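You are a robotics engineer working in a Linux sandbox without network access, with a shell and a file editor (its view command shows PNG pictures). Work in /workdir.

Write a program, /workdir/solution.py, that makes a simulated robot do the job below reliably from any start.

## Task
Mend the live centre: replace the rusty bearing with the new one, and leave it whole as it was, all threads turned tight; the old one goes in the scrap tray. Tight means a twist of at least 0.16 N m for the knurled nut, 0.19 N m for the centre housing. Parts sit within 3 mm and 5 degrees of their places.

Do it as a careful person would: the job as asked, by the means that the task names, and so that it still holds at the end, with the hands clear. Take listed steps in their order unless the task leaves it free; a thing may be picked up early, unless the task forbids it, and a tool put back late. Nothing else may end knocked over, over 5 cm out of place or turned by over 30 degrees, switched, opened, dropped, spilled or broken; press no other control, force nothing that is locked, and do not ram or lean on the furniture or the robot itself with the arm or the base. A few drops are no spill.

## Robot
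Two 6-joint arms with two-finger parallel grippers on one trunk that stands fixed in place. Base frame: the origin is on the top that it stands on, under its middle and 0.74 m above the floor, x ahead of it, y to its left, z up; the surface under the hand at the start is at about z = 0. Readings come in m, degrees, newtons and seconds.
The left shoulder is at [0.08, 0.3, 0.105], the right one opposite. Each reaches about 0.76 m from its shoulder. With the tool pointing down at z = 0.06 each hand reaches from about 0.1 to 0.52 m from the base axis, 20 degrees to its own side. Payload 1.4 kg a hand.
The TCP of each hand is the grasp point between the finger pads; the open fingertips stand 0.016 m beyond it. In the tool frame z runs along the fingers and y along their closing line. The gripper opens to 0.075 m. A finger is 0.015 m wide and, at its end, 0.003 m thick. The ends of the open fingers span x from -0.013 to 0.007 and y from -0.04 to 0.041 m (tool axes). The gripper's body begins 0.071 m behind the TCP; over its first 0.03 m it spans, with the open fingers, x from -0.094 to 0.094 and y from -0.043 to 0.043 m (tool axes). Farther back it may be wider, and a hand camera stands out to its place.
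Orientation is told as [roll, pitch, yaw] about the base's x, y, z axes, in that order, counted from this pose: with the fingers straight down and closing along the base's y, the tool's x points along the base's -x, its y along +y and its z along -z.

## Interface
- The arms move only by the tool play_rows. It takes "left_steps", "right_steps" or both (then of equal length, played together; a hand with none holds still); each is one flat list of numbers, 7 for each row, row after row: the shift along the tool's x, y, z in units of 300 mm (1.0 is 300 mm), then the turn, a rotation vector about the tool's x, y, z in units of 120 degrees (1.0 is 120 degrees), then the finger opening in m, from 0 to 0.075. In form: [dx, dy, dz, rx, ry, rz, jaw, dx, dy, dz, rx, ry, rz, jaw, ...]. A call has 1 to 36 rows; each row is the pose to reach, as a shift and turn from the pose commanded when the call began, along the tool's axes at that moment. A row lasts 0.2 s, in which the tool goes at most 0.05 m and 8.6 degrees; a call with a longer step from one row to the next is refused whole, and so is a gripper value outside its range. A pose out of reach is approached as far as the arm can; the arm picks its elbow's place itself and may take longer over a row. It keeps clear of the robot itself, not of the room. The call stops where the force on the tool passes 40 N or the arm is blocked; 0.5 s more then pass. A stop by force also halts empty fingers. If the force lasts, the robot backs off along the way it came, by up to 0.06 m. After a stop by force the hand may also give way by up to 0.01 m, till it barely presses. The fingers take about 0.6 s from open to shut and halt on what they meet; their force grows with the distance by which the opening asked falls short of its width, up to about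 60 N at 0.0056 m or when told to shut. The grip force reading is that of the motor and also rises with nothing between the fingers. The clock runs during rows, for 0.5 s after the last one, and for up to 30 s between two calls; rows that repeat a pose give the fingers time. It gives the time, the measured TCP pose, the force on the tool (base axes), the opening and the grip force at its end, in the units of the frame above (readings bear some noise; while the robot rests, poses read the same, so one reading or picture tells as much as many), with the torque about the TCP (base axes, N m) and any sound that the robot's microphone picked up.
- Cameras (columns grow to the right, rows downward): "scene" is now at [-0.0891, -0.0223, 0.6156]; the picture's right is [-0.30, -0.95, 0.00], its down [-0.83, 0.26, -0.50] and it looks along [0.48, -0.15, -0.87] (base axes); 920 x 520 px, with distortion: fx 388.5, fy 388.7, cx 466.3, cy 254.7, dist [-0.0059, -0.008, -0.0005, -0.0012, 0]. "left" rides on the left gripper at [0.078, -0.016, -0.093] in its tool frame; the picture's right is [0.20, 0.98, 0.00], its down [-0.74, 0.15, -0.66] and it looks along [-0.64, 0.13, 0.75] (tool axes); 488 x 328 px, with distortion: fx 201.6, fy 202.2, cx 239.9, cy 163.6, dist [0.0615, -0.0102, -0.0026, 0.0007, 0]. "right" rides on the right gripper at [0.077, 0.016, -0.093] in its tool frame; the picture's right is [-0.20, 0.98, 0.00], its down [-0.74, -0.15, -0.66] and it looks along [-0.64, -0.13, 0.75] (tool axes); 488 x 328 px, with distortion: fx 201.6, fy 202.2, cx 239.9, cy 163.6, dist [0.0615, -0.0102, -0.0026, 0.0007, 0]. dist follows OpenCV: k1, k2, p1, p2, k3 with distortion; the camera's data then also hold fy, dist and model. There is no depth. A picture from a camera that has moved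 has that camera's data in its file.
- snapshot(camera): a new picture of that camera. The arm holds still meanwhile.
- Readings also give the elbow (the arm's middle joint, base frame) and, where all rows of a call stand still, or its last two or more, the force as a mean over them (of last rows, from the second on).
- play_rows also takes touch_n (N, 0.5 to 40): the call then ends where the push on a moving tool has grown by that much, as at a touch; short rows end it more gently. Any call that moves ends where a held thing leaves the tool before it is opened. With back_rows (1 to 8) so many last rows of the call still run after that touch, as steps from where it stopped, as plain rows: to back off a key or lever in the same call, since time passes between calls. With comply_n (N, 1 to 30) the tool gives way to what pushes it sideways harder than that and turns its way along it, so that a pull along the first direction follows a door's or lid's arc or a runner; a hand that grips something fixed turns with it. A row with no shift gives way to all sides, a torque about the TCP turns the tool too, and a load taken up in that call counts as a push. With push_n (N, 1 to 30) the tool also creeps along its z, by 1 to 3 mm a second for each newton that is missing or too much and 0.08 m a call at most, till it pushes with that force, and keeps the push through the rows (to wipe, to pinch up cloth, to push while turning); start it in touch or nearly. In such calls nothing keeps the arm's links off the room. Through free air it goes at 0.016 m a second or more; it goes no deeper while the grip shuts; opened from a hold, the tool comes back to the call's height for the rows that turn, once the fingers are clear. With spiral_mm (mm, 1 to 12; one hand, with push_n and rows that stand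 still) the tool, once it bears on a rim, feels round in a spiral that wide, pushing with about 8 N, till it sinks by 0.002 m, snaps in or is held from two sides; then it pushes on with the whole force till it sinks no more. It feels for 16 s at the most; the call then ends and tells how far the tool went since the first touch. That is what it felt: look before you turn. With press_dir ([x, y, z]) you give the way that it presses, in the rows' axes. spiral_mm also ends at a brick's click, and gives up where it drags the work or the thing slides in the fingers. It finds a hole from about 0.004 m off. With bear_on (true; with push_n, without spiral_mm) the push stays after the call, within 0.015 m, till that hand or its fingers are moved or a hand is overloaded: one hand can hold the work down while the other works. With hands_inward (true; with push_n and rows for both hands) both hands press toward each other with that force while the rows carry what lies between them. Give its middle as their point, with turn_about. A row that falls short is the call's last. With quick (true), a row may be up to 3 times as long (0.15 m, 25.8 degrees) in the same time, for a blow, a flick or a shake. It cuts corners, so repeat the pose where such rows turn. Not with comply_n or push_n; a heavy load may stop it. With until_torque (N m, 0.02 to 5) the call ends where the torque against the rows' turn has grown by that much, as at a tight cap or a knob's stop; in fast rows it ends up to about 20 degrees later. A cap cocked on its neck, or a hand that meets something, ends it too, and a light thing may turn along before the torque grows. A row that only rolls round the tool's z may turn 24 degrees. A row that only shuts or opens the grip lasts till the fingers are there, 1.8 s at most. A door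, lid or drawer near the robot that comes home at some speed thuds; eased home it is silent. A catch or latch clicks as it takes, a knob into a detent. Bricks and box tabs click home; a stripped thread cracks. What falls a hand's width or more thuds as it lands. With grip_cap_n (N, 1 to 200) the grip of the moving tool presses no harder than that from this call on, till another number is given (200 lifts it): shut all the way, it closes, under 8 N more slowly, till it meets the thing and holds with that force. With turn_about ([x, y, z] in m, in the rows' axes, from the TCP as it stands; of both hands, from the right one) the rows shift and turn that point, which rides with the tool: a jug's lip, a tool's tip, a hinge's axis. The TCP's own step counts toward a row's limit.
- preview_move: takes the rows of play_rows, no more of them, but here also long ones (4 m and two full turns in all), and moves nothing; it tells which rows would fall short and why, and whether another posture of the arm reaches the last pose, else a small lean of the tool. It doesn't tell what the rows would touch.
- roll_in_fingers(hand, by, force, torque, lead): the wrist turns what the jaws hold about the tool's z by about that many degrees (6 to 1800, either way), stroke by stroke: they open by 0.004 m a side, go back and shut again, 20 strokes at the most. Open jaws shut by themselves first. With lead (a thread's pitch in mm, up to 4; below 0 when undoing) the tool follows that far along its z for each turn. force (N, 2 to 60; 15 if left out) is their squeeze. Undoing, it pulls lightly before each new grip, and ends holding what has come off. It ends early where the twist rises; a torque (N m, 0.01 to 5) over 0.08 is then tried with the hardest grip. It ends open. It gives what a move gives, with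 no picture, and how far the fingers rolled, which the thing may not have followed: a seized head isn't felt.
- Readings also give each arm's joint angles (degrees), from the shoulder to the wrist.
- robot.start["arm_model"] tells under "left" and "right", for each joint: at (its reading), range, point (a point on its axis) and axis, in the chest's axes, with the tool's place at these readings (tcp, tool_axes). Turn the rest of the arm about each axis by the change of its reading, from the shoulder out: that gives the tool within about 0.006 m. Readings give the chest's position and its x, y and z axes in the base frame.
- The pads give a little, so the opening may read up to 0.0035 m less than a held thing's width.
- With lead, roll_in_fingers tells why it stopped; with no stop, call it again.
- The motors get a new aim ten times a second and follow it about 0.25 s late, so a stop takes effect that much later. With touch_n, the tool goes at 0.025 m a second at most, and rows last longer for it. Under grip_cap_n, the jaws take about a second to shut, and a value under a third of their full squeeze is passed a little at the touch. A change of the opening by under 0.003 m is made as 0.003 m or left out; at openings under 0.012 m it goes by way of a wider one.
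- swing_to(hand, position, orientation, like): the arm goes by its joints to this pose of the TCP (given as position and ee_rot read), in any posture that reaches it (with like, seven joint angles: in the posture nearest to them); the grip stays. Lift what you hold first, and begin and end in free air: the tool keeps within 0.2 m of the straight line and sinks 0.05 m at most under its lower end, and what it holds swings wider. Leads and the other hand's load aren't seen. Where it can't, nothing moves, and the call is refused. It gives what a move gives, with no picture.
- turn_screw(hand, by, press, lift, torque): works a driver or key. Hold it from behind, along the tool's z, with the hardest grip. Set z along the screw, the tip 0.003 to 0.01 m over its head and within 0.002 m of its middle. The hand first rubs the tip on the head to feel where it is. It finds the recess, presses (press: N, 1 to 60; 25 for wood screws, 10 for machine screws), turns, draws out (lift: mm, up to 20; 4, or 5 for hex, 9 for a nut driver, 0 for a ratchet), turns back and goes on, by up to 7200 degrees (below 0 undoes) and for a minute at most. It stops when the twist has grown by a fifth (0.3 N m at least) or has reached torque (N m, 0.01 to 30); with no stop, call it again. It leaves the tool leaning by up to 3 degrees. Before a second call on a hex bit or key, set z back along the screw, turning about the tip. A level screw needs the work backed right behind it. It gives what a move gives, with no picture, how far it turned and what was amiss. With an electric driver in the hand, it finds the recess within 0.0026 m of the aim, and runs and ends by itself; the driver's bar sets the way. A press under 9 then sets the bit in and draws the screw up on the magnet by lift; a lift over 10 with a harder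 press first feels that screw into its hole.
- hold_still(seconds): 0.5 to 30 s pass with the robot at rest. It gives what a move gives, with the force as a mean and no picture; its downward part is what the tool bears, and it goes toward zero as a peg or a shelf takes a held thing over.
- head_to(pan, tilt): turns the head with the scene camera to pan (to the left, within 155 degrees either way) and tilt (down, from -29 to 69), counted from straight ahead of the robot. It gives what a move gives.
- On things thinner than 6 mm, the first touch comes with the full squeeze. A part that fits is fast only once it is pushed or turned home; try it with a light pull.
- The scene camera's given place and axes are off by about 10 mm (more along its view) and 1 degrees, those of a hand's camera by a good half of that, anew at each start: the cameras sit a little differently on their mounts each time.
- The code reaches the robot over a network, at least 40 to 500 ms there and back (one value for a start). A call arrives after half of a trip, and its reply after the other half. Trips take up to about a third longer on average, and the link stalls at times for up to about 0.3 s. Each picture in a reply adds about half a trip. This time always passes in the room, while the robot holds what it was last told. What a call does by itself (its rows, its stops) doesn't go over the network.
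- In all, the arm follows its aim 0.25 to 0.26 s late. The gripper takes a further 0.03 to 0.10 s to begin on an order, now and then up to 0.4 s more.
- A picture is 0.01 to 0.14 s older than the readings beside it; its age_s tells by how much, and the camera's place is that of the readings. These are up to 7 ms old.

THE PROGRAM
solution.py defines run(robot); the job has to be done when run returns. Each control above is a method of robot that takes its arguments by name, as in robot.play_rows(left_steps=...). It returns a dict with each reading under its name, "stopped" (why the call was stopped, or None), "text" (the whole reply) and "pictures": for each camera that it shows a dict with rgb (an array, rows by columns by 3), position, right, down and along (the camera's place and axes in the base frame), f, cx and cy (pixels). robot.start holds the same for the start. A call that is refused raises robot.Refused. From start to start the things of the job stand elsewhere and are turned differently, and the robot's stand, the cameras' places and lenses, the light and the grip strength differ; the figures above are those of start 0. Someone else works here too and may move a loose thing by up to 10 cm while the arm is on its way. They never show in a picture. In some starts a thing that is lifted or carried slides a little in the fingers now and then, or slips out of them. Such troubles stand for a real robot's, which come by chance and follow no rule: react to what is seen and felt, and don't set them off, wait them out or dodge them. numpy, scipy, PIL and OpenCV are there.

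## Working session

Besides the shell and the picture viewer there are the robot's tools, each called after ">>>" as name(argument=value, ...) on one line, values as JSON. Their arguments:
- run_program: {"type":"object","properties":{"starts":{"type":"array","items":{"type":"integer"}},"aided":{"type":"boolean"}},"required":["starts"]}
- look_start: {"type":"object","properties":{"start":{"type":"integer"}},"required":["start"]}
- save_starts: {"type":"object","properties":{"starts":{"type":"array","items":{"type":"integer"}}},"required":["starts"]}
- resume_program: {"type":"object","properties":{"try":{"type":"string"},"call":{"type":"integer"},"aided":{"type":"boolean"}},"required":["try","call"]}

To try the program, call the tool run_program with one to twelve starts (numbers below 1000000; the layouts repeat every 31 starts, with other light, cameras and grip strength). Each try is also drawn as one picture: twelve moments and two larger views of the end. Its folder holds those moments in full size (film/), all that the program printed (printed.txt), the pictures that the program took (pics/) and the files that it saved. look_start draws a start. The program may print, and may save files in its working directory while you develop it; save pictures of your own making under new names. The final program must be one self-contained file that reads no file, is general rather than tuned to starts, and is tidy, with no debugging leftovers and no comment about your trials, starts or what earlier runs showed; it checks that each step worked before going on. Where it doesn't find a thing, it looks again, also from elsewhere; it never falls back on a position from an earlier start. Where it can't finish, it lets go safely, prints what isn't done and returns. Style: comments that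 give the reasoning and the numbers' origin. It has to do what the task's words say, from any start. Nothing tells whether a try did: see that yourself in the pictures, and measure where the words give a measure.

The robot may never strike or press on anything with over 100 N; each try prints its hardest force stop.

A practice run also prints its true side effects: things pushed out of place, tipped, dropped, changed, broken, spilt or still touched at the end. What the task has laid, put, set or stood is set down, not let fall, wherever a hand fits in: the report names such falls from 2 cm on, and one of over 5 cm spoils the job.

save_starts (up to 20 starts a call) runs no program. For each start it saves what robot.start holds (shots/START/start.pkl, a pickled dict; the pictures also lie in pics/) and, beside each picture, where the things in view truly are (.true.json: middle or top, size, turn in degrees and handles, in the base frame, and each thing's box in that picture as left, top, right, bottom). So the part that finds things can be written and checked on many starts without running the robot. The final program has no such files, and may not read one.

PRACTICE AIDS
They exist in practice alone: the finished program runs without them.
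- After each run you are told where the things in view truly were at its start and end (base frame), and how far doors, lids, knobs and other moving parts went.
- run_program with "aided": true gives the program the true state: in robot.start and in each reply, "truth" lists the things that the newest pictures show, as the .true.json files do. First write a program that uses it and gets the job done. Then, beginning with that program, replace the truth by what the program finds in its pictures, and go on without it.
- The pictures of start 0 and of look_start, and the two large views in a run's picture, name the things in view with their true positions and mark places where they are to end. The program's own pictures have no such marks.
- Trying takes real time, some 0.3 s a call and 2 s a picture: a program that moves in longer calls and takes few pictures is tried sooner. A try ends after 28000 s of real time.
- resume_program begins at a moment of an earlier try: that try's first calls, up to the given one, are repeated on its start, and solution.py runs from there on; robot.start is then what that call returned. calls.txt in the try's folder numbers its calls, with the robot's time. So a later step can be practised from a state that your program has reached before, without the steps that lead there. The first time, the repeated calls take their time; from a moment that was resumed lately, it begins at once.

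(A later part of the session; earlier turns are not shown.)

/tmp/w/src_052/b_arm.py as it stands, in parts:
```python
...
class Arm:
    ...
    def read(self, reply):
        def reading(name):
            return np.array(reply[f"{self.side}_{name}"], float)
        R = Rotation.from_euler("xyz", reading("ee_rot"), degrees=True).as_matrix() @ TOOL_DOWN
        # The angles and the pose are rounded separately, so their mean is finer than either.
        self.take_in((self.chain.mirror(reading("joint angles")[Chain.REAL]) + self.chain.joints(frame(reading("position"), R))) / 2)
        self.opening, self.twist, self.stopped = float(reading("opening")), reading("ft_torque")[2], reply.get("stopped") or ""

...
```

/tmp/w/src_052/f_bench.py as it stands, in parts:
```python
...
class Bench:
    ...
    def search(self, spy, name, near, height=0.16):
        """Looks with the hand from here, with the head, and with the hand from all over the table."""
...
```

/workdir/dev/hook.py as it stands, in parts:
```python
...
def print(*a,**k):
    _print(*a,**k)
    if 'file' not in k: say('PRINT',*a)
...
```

View /workdir/runs/053_start81/film.png

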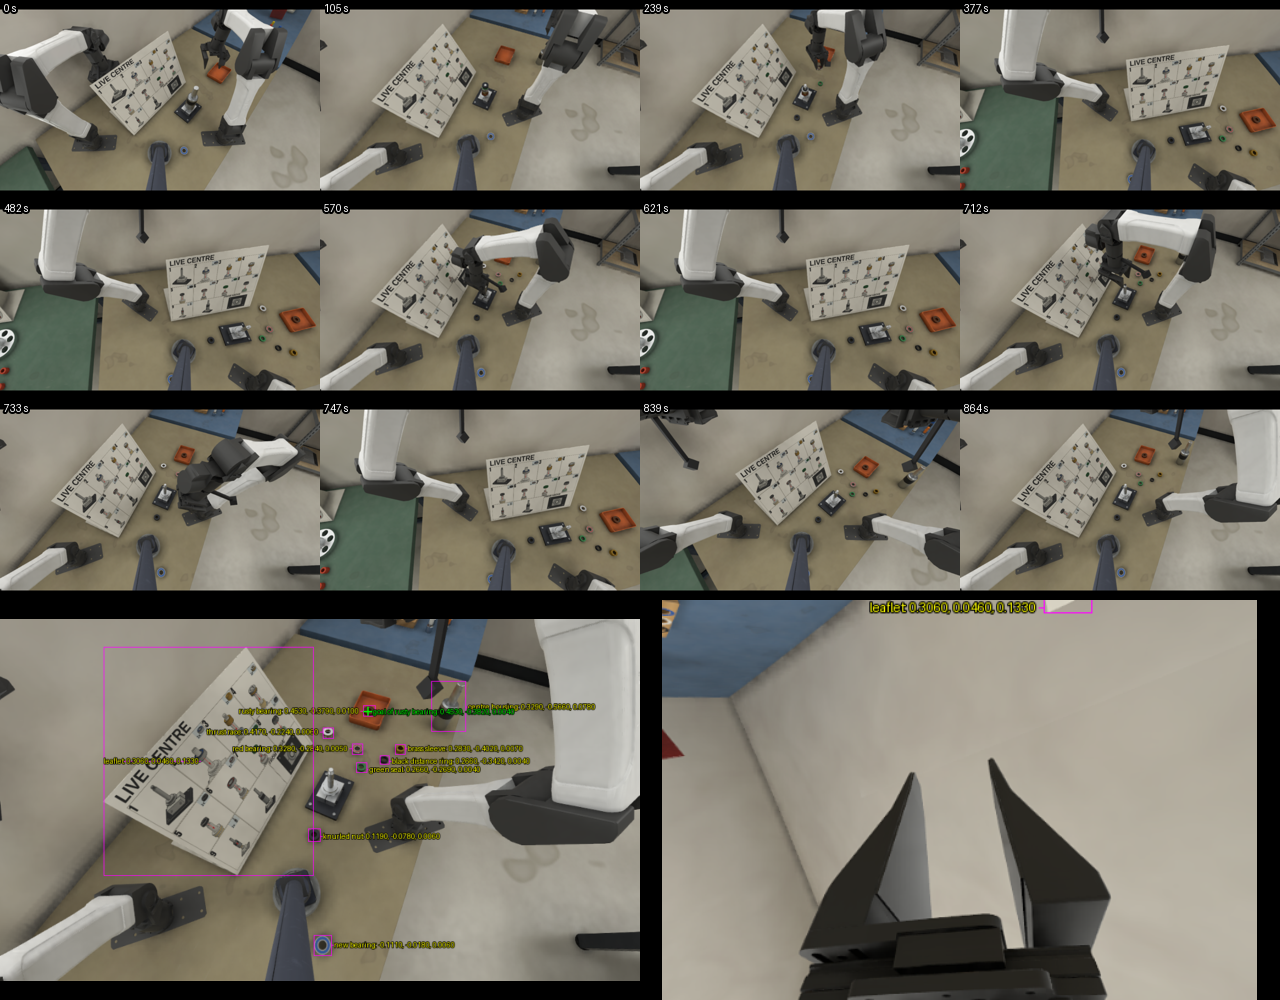

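```bash
cd /workdir; cat dev/src/b_arm.py; cat dev/src/c_space.py
```

```text
from a_geometry import *


# ---------------------------------------------------------------- one arm

class Arm:
    """Moves one arm along poses, making up for its soft joints.

    The tool truly is where it would be with `error` added to the model: six joint offsets, a shift
    of the base and two tilts of it.  Each look at the fixture improves that estimate, as in a
    Kalman filter with the mean `steady` and the covariance `doubt`.
    """
    # A joint gives way by its torque over STIFFNESS (N m / rad), and friction leaves it short of
    # its aim by SHORTFALL (going up, going down).  Both are ratios of aims to readings.
    STIFFNESS = np.array([80, 80, 80, 10, 10, 10.0])
    SHORTFALL = np.array([[0.55, 1.1, 0.9, 1.25, 1.0, 1.05], [-0.55, -1.3, -1.0, -1.15, -1.0, -1.05]])
    PLAY = np.array([0.27, 0.07, 0.03, 0.13, 0.15, 0.15])   # a link trails its motor so far, by the hand camera
    # The usual error and its spread: "2 to 6 degrees" in all, most of it in the light wrist.
    USUAL = np.array([0, 0.4, 0.4, 0, -0.6, 0, 0, 0, 0, -0.2, -0.8])
    SPREAD = np.array([0.6, 0.7, 0.7, 2.6, 1.4, 3.2, 0.03, 0.03, 0.03, 0.35, 0.35])
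    DRIFT = np.array([0.15, 0.2, 0.2, 0.35, 0.3, 0.5, 0.0003, 0.0003, 0.0003, 0.02, 0.02])    # from look to look
    SHY = np.array([[1.0], [-1.0]])         # an aim right at a joint's end counts as out of reach
    SPAN = 0.053                            # the opening round the widest ring

    def __init__(self, robot, side):
        self.robot, self.side = robot, side
        self.chain = Chain(robot.start["arm_model"][side], np.array(robot.start["chest position"]))
        self.base = self.chain.base[:2]
        self.error, self.steady, self.doubt, self.calibrated = self.USUAL, self.USUAL, np.diag(self.SPREAD ** 2), False
        self.trust_middle()
        self.shortfall = self.SHORTFALL.copy()
        self.berth, self.barred = 0.0, []   # more room to its own body, and the poses that taught it
        self.span = self.SPAN               # the opening that its room is reckoned with
        self.whim = 0.0                     # the yaw it prefers, counted from its own line
        self.load = 0.0                     # weight in the fingers, N
        self.held = self.grasp = None       # the part in the fingers, and its frame in the tool's
        self.taken = self.pinch = None      # that frame as it was taken; the opening when it was last seen
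        self.at_shaft = False               # what it holds is round the shaft or right over it
        self.camera = self.told_camera = None   # the camera's frame in the tool's: true, and as told
        self.camera_share = 0.0             # how much of the fingers' outline bears that out
        self.table = None                   # the table's colour in that camera
        self.aim, self.adrift = None, True  # the commanded joint angles; whether they are only a guess
        self.read(robot.start)
        self.jaw = min(self.opening, 0.075)

    def read(self, reply):
        def reading(name):
            return np.array(reply[f"{self.side}_{name}"], float)
        R = Rotation.from_euler("xyz", reading("ee_rot"), degrees=True).as_matrix() @ TOOL_DOWN
        # The angles and the pose are rounded separately, so their mean is finer than either.
        self.take_in((self.chain.mirror(reading("joint angles")[Chain.REAL]) + self.chain.joints(frame(reading("position"), R))) / 2)
        self.opening, self.twist, self.stopped = float(reading("opening")), reading("ft_torque")[2], reply.get("stopped") or ""

    def take_in(self, motors):
        self.q = motors if self.aim is None else motors - self.PLAY * np.tanh((self.aim - motors) / 0.4)

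    def footing(self, error):
        foot = frame(np.r_[self.base, 0])
        return foot @ frame(error[..., 6:9], about(0, error[..., 9]) @ about(1, error[..., 10])) @ inverse(foot)

    def placed(self, readings, error):
        """The tool's true frames at these readings."""
        return self.footing(error) @ self.chain.forward(readings + error[..., :6])

    def trust_middle(self):
        """In the middle of its reach the hand is only "some millimetres" off, so the errors cancel there."""
        middle = np.r_[self.base + [0.34, 0], 0.12, 0, 0]
        steps = np.r_[np.zeros((1, 11)), np.diag(0.01 * self.SPREAD)]
        off = self.placed(self.chain.joints(tool_frame(middle)), self.steady + steps)[:, :3, 3] - middle[:3]
        slopes = (off[1:] - off[0]).T / (0.01 * self.SPREAD)
        gain = self.doubt @ slopes.T @ np.linalg.inv(slopes @ self.doubt @ slopes.T + 0.003 ** 2 * np.eye(3))
        self.error = self.steady = self.steady + gain @ ([-0.001, 0, 0.002] - off[0])
        self.doubt = self.doubt - gain @ slopes @ self.doubt

    def learn(self, error, before, after):
        """Takes in the error that a look gave, with its covariances before and after the look."""
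        gain = self.doubt @ np.linalg.inv(before)
        self.steady, self.doubt = self.steady + gain @ (error - self.steady), self.doubt - gain @ (before - after) @ gain.T
        self.error, self.calibrated = error, True

    @property
    def tool(self):
        return self.placed(self.q, self.error)

    @property
    def pose(self):
        return pose_of(self.tool)

    def bearing_to(self, point):
        return atand(point[..., 1] - self.base[1], point[..., 0] - self.base[0])

    def joints(self, poses):
        """The readings at these poses.  Up high joint 4 runs out, and the tool leans outward as it must."""
        M = inverse(self.footing(self.error)) @ tool_frame(poses)
        for _ in range(6):
            q = self.chain.joints(M) - self.error[:6]
            excess = np.clip(q[..., 3] - self.chain.limits[1, 3] + 2.5, 0, 25)
            if excess.max() < 0.3:
                break
            M[..., :3, :3] = about(2, q[..., 0]) @ about(1, -excess) @ about(2, -q[..., 0]) @ M[..., :3, :3]
        return q

    def sag(self, q, load):
        z = self.chain.forward(q + np.r_[np.zeros((1, 6)), 0.01 * np.eye(6)])[:, 2, 3]
        return np.degrees(load * (z[1:] - z[0]) / np.radians(0.01) / self.STIFFNESS)

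    def play(self, aims, jaws, **options):
        """Sends joint aims as rows; tells whether they ran to their end."""
        M = self.chain.forward(np.r_[[self.aim], aims])
        steps = nudge_of(inverse(M[:-1]) @ M[1:])
        # Quick rows may be 0.15 m and 25.8 degrees long; a row that is split comes out a little longer.
        sizes = np.maximum(norm(steps[:, :3]) / 0.12, norm(steps[:, 3:]) / np.radians(25))
        parts = np.where(sizes < 1, 1, 1.3 * sizes + 1).astype(int)
        aims = np.vstack([np.linspace(a, b, n + 1)[1:] for a, b, n in zip([self.aim, *aims], aims, parts)])
        jaws = np.repeat(np.broadcast_to(jaws, len(parts)), parts)
        for first in range(0, len(aims), 36):
            some = slice(first, first + 36)
            rows = nudge_of(inverse(self.chain.forward(self.aim)) @ self.chain.forward(aims[some]))
            rows = np.c_[rows[:, :3] / 0.3, rows[:, 3:] / np.radians(120), jaws[some]]
            reply = self.robot.play_rows(**{self.side + "_steps": rows.ravel().tolist()}, quick=True, **options)
            done = not (reply["stopped"] or "as far as the arm can" in reply["text"])
            self.aim, self.jaw = aims[some][-1] if done else None, jaws[some][-1]
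            self.read(reply)
            if not done:
                self.load *= "left the tool" not in self.stopped
                if "would meet" in reply["text"]:
                    self.balk(aims[-1])
                return False
        return True

    def balk(self, aim):
        """The robot keeps wider of its own body than was reckoned; such a pose is avoided from now on."""
        self.berth = min(self.berth + 0.003, 0.009)
        self.barred.append(pose_of(self.placed(aim, self.error)))
        if norm(self.pose[:3] - self.barred[-1][:3]) > 0.02:     # an aim leads the hand by up to 1 cm
            raise Trouble("the arm would meet the robot's own body")

    def anchor(self):
        """Rows count from the commanded pose; this makes it known by commanding the present one."""
        self.aim = np.clip(self.q + self.sag(self.q, self.load), *self.chain.limits + self.SHY)
        M, like = self.chain.forward(self.aim), np.zeros(7)
        like[Chain.REAL] = self.chain.mirror(self.aim)
        angles = Rotation.from_matrix(M[:3, :3] @ TOOL_DOWN).as_euler("xyz", degrees=True)
        try:
            self.read(self.robot.swing_to(hand=self.side, position=M[:3, 3].tolist(),
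                                          orientation=angles.tolist(), like=like.tolist()))
            self.adrift = False
        except self.robot.Refused:          # too near its own body: right to a degree until the next move
            self.adrift = True

    def follow(self, poses, **options):
        return self.steer(self.joints(np.array(poses)), **options)

    def steer(self, goals, jaw=None, rest=0, load=None, learn=0.0, **options):
        """One row to a set of angles, and `rest` more at the last; each joint is led by its shortfall."""
        def band(q, weight):                # friction grows with the load on shoulder and elbow
            return self.shortfall + np.outer([0.4, -0.4], np.abs(self.sag(q, weight)) * [0, 1, 1, 0, 0, 0])
        if self.aim is None or self.adrift:
            self.anchor()
        load = self.load if load is None else load
        lead = np.clip(self.aim - self.q - self.sag(self.q, self.load), *band(self.q, self.load)[::-1])
        last, way, aims = self.q.copy(), np.zeros(6), []
        for q in goals:
            going = np.abs(q - last) > 0.06
            way[going], last[going] = np.sign(q - last)[going], q[going]
            up, down = band(q, load)
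            aims.append(q + np.select([way > 0, way < 0], [up, down], lead) + self.sag(q, load))
        self.load = load
        aims = np.clip(aims, *self.chain.limits + self.SHY)
        # The fingers move in rows of their own, which last until they are there.
        rows = [(self.aim, self.jaw)]
        for aim, opening in zip(aims, np.broadcast_to(self.jaw if jaw is None else jaw, len(aims))):
            rows += [(rows[-1][0], opening)] * int(abs(opening - rows[-1][1]) > 1e-4) + [(aim, opening)]
        done = self.play(*map(np.array, zip(*rows[1:], *rows[-1:] * rest)), **options)
        if done and learn:
            for j in np.flatnonzero(way):
                self.shortfall[int(way[j] < 0), j] += learn * np.clip(goals[-1, j] - self.q[j], -0.8, 0.8)
            self.shortfall = np.clip(self.shortfall, self.SHORTFALL - 1.2, self.SHORTFALL + 1.2)
        return done

    def line(self, pose, step=0.02, **options):
        here = self.pose
        change = pose - here
        change[3] = wrap(change[3])
        n = int(max(norm(change[:3]) / step, norm(change[3:]) / 12)) + 1
        shares = np.r_[np.arange(1, n), [n - 0.25] * (n > 1), n] / n    # a short last row ends gently
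        return self.follow(here + shares[:, None] * change, **options)

    def settle(self, pose, within=0.002):
        """Goes to a pose in free air; the joints stick and slip, so it may take a few goes."""
        for _ in range(3):
            if norm(self.pose[:3] - pose[:3]) > within:
                self.line(pose, rest=2, learn=0.3)

    def plumb(self, point, target, beyond):
        """Lowers a point of the tool through a target just below it, to within about 0.6 mm.

        Only the light wrist joints aim, always arriving from the same side.  Then only the shoulder
        moves, which near its own height goes straight down, while friction holds all the others.
        """
        wrist, shoulder, usual = np.array([0, 0, 0, 1, 1, 0]), np.array([0, 1, 0, 0, 0, 0]), self.shortfall.copy()
        for tries_left in range(5, -1, -1):
            at = apply(self.placed(self.q + np.r_[np.zeros((1, 6)), 0.01 * np.eye(6)], self.error), point[None])[:, 0]
            slopes = (at[1:] - at[0]).T / 0.01
            turn = np.linalg.pinv(slopes * (wrist + shoulder)) @ (target - at[0])
            say("  plumb miss", (slopes @ (turn * wrist) * 1000)[:2], "over", round((at[0, 2] - target[2]) * 1000, 1))  #DEV
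            if norm(slopes @ (turn * wrist)) < 0.0006 or not tries_left:
                break
            self.steer(self.q + wrist * (turn.clip(-2.5, 2.5) - [[1.5], [1.5], [0.4], [0]]), rest=1, learn=0.7)
        check_held(self)  #DEV
        self.steer(self.q + shoulder * (turn - beyond / slopes[2, 1]) * np.linspace(0, 1, 5)[1:, None], rest=1)
        self.shortfall = usual

    def touch_down(self, pose, beyond=0.014):
        """Lowers to a pose and on until something bears the hand; gives the height over the pose."""
        for depth in np.arange(0.005, beyond, 0.004):
            self.line(moved(pose, -depth * UP), step=0.008, rest=1)
            over = self.pose[2] - pose[2]
            if over + depth > 0.003:        # in free air the hand ends within 2 mm of its aim
                break
        say(f"  touch: over {over*1000:.1f} depth {depth*1000:.0f} side {(self.pose-pose)[:2]*1000}")  #DEV
        return over

    def grip(self, jaw, **options):
        """Stops pushing, then moves the fingers."""
        self.follow([self.pose] * 2, jaw=[self.jaw, jaw], **options)

    def shut_on(self, part, force):
        self.grip(0.0, grip_cap_n=force)
        if not self.has(part):
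            raise (Missed if self.opening < part.width else Trouble)(f"the fingers shut to {self.opening * 1000:.0f} mm, which is not its width")

    def has(self, part, slid=False):
        """The pads give by about 1 mm; a tapered part gets narrower as it slides out."""
        return self.jaw == 0 and -0.002 - slid * part.taper < self.opening + 0.001 - part.width < 0.002

    @property
    def held_at(self):
        return (self.tool @ self.grasp)[:3, 3]
from b_arm import *


# ---------------------------------------------------------------- keeping clear

# Balls [x, y, z, radius] in the tool frame that cover the half-open fingers with their long heels,
# the gripper's body, the camera on its rod and the wrist (from the cameras' pictures of the hand).
# This is the right hand; the left one is its mirror image.
HAND = np.array([[x, side * y, z, r] for x, y, z, r in [
    (-0.002, 0.026, 0.010, 0.006), (-0.010, 0.026, -0.010, 0.015), (-0.036, 0.032, -0.038, 0.020),
    (-0.008, 0.038, -0.052, 0.020), (-0.072, 0.035, -0.056, 0.021), (-0.068, 0.016, -0.088, 0.027),
    (-0.016, 0.018, -0.080, 0.026)] for side in (-1, 1)]
    + [[-0.044, 0, -0.125, 0.032], [-0.044, 0, -0.170, 0.036], [0.086, 0.016, -0.103, 0.018], [0.04, 0.008, -0.112, 0.012]])
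BULKY = np.flatnonzero(HAND[:, 2] < -0.05)  # the balls that must also stay off the table
ALONG_LINKS = np.maximum(0, 1 - np.abs(np.arange(0.5, 2.1, 0.25)[:, None] - np.arange(4)))
AMPLE = 0.03                                # more room than this is not sought


def block(at, half=(0, 0), radius=0.0, top=0.0, yaw=0.0, lean=0.0, bottom=-1.0):
    """An obstacle: an upright box with rounded sides, whose front (-y) may lean back."""
    return np.array([at[0], at[1], yaw, *half, radius, bottom, top, lean])


# The robot's fixed parts.  The mast leans back over its round base; a foot blocks up to its pedestal's top.
MAST = [block((0, 0), radius=0.05, top=0.051), block((-0.054, 0), (0, 0.088), 0.028, 0.8, 90, 21.5)]
FOOT, FOOT_TOP = (0.035, 0.100), 0.058
# The robot keeps wider of itself than the balls would.  To about 5 mm, preview_move keeps these corners
# of the shut fingers, the gripper and the camera out of the shapes in self_clearance.
CORNERS = np.array([[x, side * y, z] for side in (-1, 1) for x, y, z in [
    (15, 5, -5), (0, 16, -5), (-54, 15, -11), (9, 21, -35), (-29, 23, -35), (9, 31, -61), (-32, 35, -61), (-91, 38, -61)]]
    + [[-103, 32, -66], [-110, -18, -80], [0, 47, -75], [0, -47, -75], [110, 13, -134], [95, 38, -119], [88, 4, -110]]) / 1000


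def distances(points, blocks):
    """From each point (last axis but one) to each block (last axis)."""
    x, y, yaw, half_x, half_y, radius, bottom, top, lean = np.array(blocks, np.float32).T
    points = points.astype(np.float32)
    dx, dy, z = points[..., :1] - x, points[..., 1:2] - y, points[..., 2:]
    u, v = np.abs(dx * cosd(yaw) + dy * sind(yaw)) - half_x, dy * cosd(yaw) - dx * sind(yaw)
    v = np.maximum(v - half_y, z * sind(lean) - (v + half_y) * cosd(lean))
    beside = np.hypot(np.maximum(u, 0), np.maximum(v, 0)) - radius
    return np.hypot(np.maximum(beside, 0), np.maximum(np.maximum(z - top, bottom - z), 0))


def spread(arm, points, fingers, by):
    """This arm's own set of points of the right hand, with the first ones moved apart by so much."""
    points = points.copy()
    points[:fingers, 1] += np.sign(points[:fingers, 1]) * by / 2
    points[:, 1] *= -np.sign(arm.base[1])
    return points


def self_clearance(arm, q):
    """The hand's room to the mast, the feet, the shoulders and its own upper arm."""
    corners, bones = apply(arm.chain.forward(q), spread(arm, CORNERS, 16, arm.span)), arm.chain.skeleton(q)
    off, upper = corners - bones[..., :1, :], bones[..., 1:2, :] - bones[..., :1, :]
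    along = np.clip((off * upper).sum(-1, keepdims=True) / arm.chain.links[0] ** 2, 0, 1)
    from_foot = stack(corners[..., 0], np.abs(corners[..., 1]), corners[..., 2]) - np.r_[np.abs(arm.base), 0]
    beyond = np.abs(from_foot) - [*FOOT, 0.076]
    return np.minimum.reduce([norm(beyond.clip(min=0)) + beyond.max(-1).clip(max=0) - 0.001, norm(from_foot - 0.099 * UP) - 0.064,
                              norm(off - along * upper) - 0.045, distances(corners, MAST).min(-1)]).min(-1) - arm.berth


def body(arm, q):
    """The centres and radii of the balls that cover the arm and what it holds."""
    balls = spread(arm, HAND, 10, arm.span - arm.SPAN)
    if arm.held:
        balls = np.vstack([balls, np.c_[apply(arm.grasp, arm.held.balls[:, :3]), arm.held.balls[:, 3]]])
    bones = arm.chain.skeleton(q)
    # The motor of joint 5 stands out from the wrist, square to the last link.
    motor = bones[..., 3, :] + 0.85 * np.cross(bones[..., 3, :] - bones[..., 2, :], about(2, q[..., 0])[..., 1])
    centres = np.concatenate([apply(arm.chain.forward(q), balls[:, :3]), ALONG_LINKS @ bones, motor[..., None, :]], -2)
    return centres, np.r_[balls[:, 3], [0.04] * (len(ALONG_LINKS) + 1)]


def clearance(arm, poses, blocks, give=90):
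    """The least room round the arm at each pose; -1 if out of reach or leaning by `give` to reach."""
    readings = arm.joints(poses)
    tool = arm.placed(readings, arm.error)
    q = arm.chain.joints(tool)
    centres, radii = body(arm, q)
    room = (distances(centres, blocks).min(-1) - radii).min(-1)
    over_table = (centres[..., 2] - radii)[..., BULKY].min(-1)
    able = ((readings > arm.chain.limits[0] + 1.8) & (readings < arm.chain.limits[1] - 1.8)).all(-1)
    able &= readings[..., 2] > arm.chain.crook + 15     # a straight elbow cannot place the hand
    able &= (tool * tool_frame(poses))[..., :3, 2].sum(-1) > cosd(give)
    # The robot refuses by its readings, but bumps where it truly is.
    return np.where(able, np.minimum.reduce([room, over_table, self_clearance(arm, readings), self_clearance(arm, q)]), -1)


def placing(point, in_tool, yaw, tilt):
    """The poses that put a point of the tool frame at a point of the world."""
    R = tool_frame(stack(0, 0, 0, yaw, tilt))[..., :3, :3]
    return stack(*np.moveaxis(point - (R @ in_tool[..., None])[..., 0], -1, 0), yaw, tilt)


def stances(arm, points, in_tool, blocks, tilts=(0,), yaws=np.arange(-110, 111, 5), give=3, face=None):
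    """For each set of points (last axes: n by 3), the best [yaw, tilt] to visit them, and its room.

    Given the normal of a `face` at the first point, the camera should have a good view of it from the last.
    """
    yaw, tilt = lattice(yaws, tilts).T
    absolute = arm.bearing_to(points[..., :1, :]) + yaw
    poses = placing(points[..., None, :, :], in_tool, absolute[..., None], tilt[:, None])
    room = clearance(arm, poses, blocks, give).min(-1)
    # With room enough, an upright hand in line with the arm is the most exact.
    score = np.minimum(room, AMPLE) + 2 * np.minimum(room, 0.01) - 4e-5 * np.abs(yaw - arm.whim) - 4e-4 * np.abs(tilt - tilts[0])
    if face is not None:
        rays = apply(tool_frame(poses[:, -1]), HAND[-2:-1, :3])[:, 0] - points[0]
        score += distances(points[0] + rays * np.linspace(0.25, 0.9, 6)[:, None, None], blocks).min((0, -1)).clip(max=0.018)
        score += 0.04 * np.abs(rays @ face / norm(rays)).clip(max=0.65)
    for bad in arm.barred:
        score -= 0.02 * ((norm(poses[..., :3] - bad[:3]) < 0.04) & (norm(wrap(poses[..., 3:] - bad[3:]) * [1, 2.5]) < 22)).any(-1)
    best = np.argmax(score, -1)[..., None]
    return stack(*(np.take_along_axis(np.broadcast_to(v, room.shape), best, -1)[..., 0] for v in (absolute, tilt, room)))


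def route(arm, goal, blocks, pace=1.0, keep_tilt=False):
    """Rows of poses from here to the goal by way of two corners, found by random search."""
    ahead = arm.chain.limits[:, 0].mean()

    def polar(pose):
        bearing = wrap(arm.bearing_to(pose) - ahead) + ahead
        return np.array([bearing, norm(pose[:2] - arm.base), pose[2], wrap(pose[3] - bearing), pose[4]])

    def paths(corners, n):
        knots = np.concatenate([np.broadcast_to(ends[:1], (len(corners), 1, 5)), corners,
                                np.broadcast_to(ends[1:], (len(corners), 1, 5))], 1)
        weights = np.maximum(0, 1 - np.abs(np.linspace(0, 3, 3 * n + 1)[:, None] - np.arange(4)))
        bearing, r, z, yaw, tilt = np.moveaxis(weights @ knots, -1, 0)
        poses = stack(arm.base[0] + r * cosd(bearing), arm.base[1] + r * sind(bearing), z, yaw + bearing, tilt)
        room = clearance(arm, poses, blocks, 4 if keep_tilt else 90)
        steps = np.diff(poses, axis=1)
        # A row goes 0.055 m or 16 degrees in the open, less where it is tight.
        slow = np.clip(AMPLE / np.maximum(room[:, 1:], 1e-4), 1, 2.5)
        return poses, room, np.maximum(norm(steps[..., :3]) / 0.055, norm(steps[..., 3:]) / 16) * slow

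    ends = np.array([polar(arm.pose), polar(goal)])
    best = np.linspace(*ends, 4)[1:3]
    scatter = np.array([12, 0.05, 0.04, 30, 0 if keep_tilt else 8])
    tries = np.array([best] + [np.c_[ends[:, :2], np.maximum(ends[:, 2], z), ends[:, 3:]] for z in np.arange(0.06, 0.36, 0.03)])
    for fineness, scale in lattice((10, 20, 30), (1, 1.5, 0.6, 0.3, 2, 1, 0.5, 0.25)):     # a coarse check may step over the shaft
        poses, room, rows = paths(tries, int(fineness))
        floor = np.minimum(poses[:, 0, 2], poses[:, -1, 2])[:, None].clip(max=0.05)
        lack = np.maximum(1 - room / AMPLE, 0).clip(max=3) + 50 * np.maximum(floor - poses[..., 2], 0)
        k = np.argmin(rows.sum(1) + (3 * lack[:, 1:] ** 2 * (rows + 0.1)).sum(1))
        best, least = tries[k], min(room[k, 0], room[k, -1], AMPLE)
        poses, room, rows = (v[0] for v in paths(best[None], 30))
        if room.min() > least - 0.003 and (k == 0 or scale < 1) or room.min() > least / 2 and scale < 0.5:
            break
        tries = best + RANDOM.normal(size=(120, 2, 5)) * scatter * scale
        tries[0] = best
    if room.min() < min(room[0], room[-1], 0.002) - 0.002 or room[-1] < -0.5:
        raise Trouble("there is no clear way for the arm")
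    clock = np.r_[0, np.cumsum(rows + 1e-6)] / pace
    n = int(clock[-1]) + 2
    speed = np.minimum(np.minimum(np.arange(n) + 1, n - np.arange(n) - 0.3), 2)     # eased at both ends
    return stack(*(np.interp(np.cumsum(speed) / speed.sum() * clock[-1], clock, column) for column in poses.T))
```

```bash
cd /workdir; cat > /tmp/w/slips.py <<'E'
import glob,re,sys,numpy as np
for d in sorted(glob.glob('/workdir/runs/0[3-9]*_start*')):
    if int(d.split('/')[-1][:3])<int(sys.argv[1]): continue
    try: L=open(d+'/out.txt').read().split('\n')
    except: continue
    cur=None
    for i,l in enumerate(L):
        if l.startswith('==='): cur=l[4:]
        if 'left the tool' in l:
            m=re.search(r't=([\d.]+) \w+ (\w) n=(\d+) p=\[(.*?)\] e=\[(.*?)\]',l); p=np.array(eval(m[4]))/1000; e=eval(m[5])
            row=re.search(r'row (\d+)',l)
            name=cur.split(':')[0]; key={'knurled nut':'nut','green seal':'seal','red bearing':'red','distance ring':'distance','thrust race':'thrust','brass spacer':'brass'}.get(name,name)
            pos=None
            for l2 in L[i+1:i+60]:
                if l2.strip().startswith('T ') and key in l2.split('[')[0]:
                    pos=np.array(eval(re.search(r'(\[.*?\])',l2)[1])); tilt=re.search(r'tilt (\S+)',l2)[1]; break
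            pg=None
            for l2 in L[i-1::-1]:
                m2=re.search(r'p=\[(.*?)\] e=\[(.*?)\].* g=([\d.]+)',l2)
                if m2: pg=float(m2[3]); p0=np.array(eval(m2[1]))/1000; break
            if pos is None: s='unseen'
            else:
                dd=pos[:2]-p[:2]; a=np.radians(e[2]); s=f"dist {np.hypot(*dd):.3f} fwd {dd@[np.cos(a),np.sin(a)]:+.3f} side {dd@[-np.sin(a),np.cos(a)]:+.3f} z {pos[2]:.3f} tilt {tilt}"
            print(f"{d.split('/')[-1]:14s} {cur:26s} row {row[1] if row else '-':>2s}/{m[3]:2s} g {pg:4.0f} z {p[2]:.3f} pitch {e[1]:4.0f} {s}")
E
python3 /tmp/w/slips.py 40
```

```text
040_start12    brass spacer: park         row  2/3  g    0 z 0.081 pitch    2 dist 0.007 fwd -0.000 side +0.007 z 0.078 tilt 0
040_start13    green seal: park           row  5/5  g   31 z 0.035 pitch   -7 dist 0.038 fwd -0.028 side -0.026 z 0.004 tilt 0
040_start16    thrust race: park          row  3/3  g   35 z 0.049 pitch   20 dist 0.018 fwd -0.016 side +0.007 z 0.006 tilt 0
040_start2     brass spacer: park         row  5/6  g   35 z 0.147 pitch    1 dist 0.004 fwd -0.001 side +0.003 z 0.070 tilt 0
041_start81    centre housing: park       row  4/7  g   53 z 0.252 pitch  -42 dist 0.021 fwd -0.020 side +0.006 z 0.129 tilt 0
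041_start81    rusty bearing: scrap       row  6/7  g   31 z 0.150 pitch    0 dist 0.005 fwd +0.003 side +0.003 z 0.058 tilt 0
041_start81    thrust race: mount         row  5/7  g   32 z 0.181 pitch   -4 dist 0.066 fwd +0.045 side +0.048 z 0.014 tilt 40
043_start1     green seal: park           row  5/5  g   30 z 0.028 pitch   18 dist 0.018 fwd -0.006 side +0.017 z 0.004 tilt 0
043_start1     distance ring: park        row  5/5  g   30 z 0.030 pitch   -2 dist 0.019 fwd -0.013 side +0.013 z 0.004 tilt 0
043_start1     thrust race: park          row  4/4  g   33 z 0.056 pitch   13 dist 0.019 fwd -0.018 side +0.006 z 0.011 tilt 20
044_start68    thrust race: park          row  5/5  g   30 z 0.156 pitch   -1 dist 0.004 fwd -0.003 side -0.003 z 0.083 tilt 0
044_start68    red bearing: mount         row  3/3  g   31 z 0.048 pitch   -1 dist 0.007 fwd +0.007 side -0.002 z 0.005 tilt 0
044_start72    thrust race: park          row  5/5  g   33 z 0.158 pitch   -0 dist 0.019 fwd +0.005 side +0.018 z 0.083 tilt 0
044_start72    brass spacer: park         row  2/3  g    0 z 0.081 pitch    2 dist 0.020 fwd +0.003 side +0.020 z 0.077 tilt 0
044_start72    centre housing: mount      row  5/6  g   56 z 0.192 pitch  -41 dist 0.028 fwd -0.009 side -0.026 z 0.078 tilt 0
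044_start81    brass spacer: park         row 10/10 g   32 z 0.074 pitch    1 dist 0.050 fwd -0.050 side -0.002 z 0.007 tilt 0
044_start97    brass spacer: park         row  3/3  g    0 z 0.082 pitch    2 dist 0.009 fwd +0.004 side +0.008 z 0.077 tilt 1
045_start106   green seal: park           row  5/5  g   31 z 0.035 pitch   -7 dist 0.030 fwd -0.020 side -0.023 z 0.004 tilt 0
045_start110   brass spacer: park         row  3/3  g    0 z 0.083 pitch   -3 dist 0.015 fwd -0.009 side -0.012 z 0.079 tilt 0
045_start72    brass spacer: mount        row  1/3  g    0 z 0.045 pitch    3 dist 0.006 fwd -0.003 side -0.005 z 0.007 tilt 0Traceback (most recent call last):
  File "/tmp/w/slips.py", line 12, in <module>
    name=cur.split(':')[0]; key={'knurled nut':'nut','green seal':'seal','red bearing':'red','distance ring':'distance','thrust race':'thrust','brass spacer':'brass'}.get(name,name)
         ^^^^^^^^^
AttributeError: 'NoneType' object has no attribute 'split'
```

```bash
cd /workdir; sed -i "s/    cur=None/    cur='x: x'/" /tmp/w/slips.py; python3 /tmp/w/slips.py 45
```

```text
045_start106   green seal: park           row  5/5  g   31 z 0.035 pitch   -7 dist 0.030 fwd -0.020 side -0.023 z 0.004 tilt 0
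045_start110   brass spacer: park         row  3/3  g    0 z 0.083 pitch   -3 dist 0.015 fwd -0.009 side -0.012 z 0.079 tilt 0
045_start72    brass spacer: mount        row  1/3  g    0 z 0.045 pitch    3 dist 0.006 fwd -0.003 side -0.005 z 0.007 tilt 0
046_start16    x: x                       row  3/3  g   60 z 0.163 pitch  -15 unseenTraceback (most recent call last):
  File "/tmp/w/slips.py", line 10, in <module>
    m=re.search(r't=([\d.]+) \w+ (\w) n=(\d+) p=\[(.*?)\] e=\[(.*?)\]',l); p=np.array(eval(m[4]))/1000; e=eval(m[5])
                                                                                           ~^^^
TypeError: 'NoneType' object is not subscriptable
```

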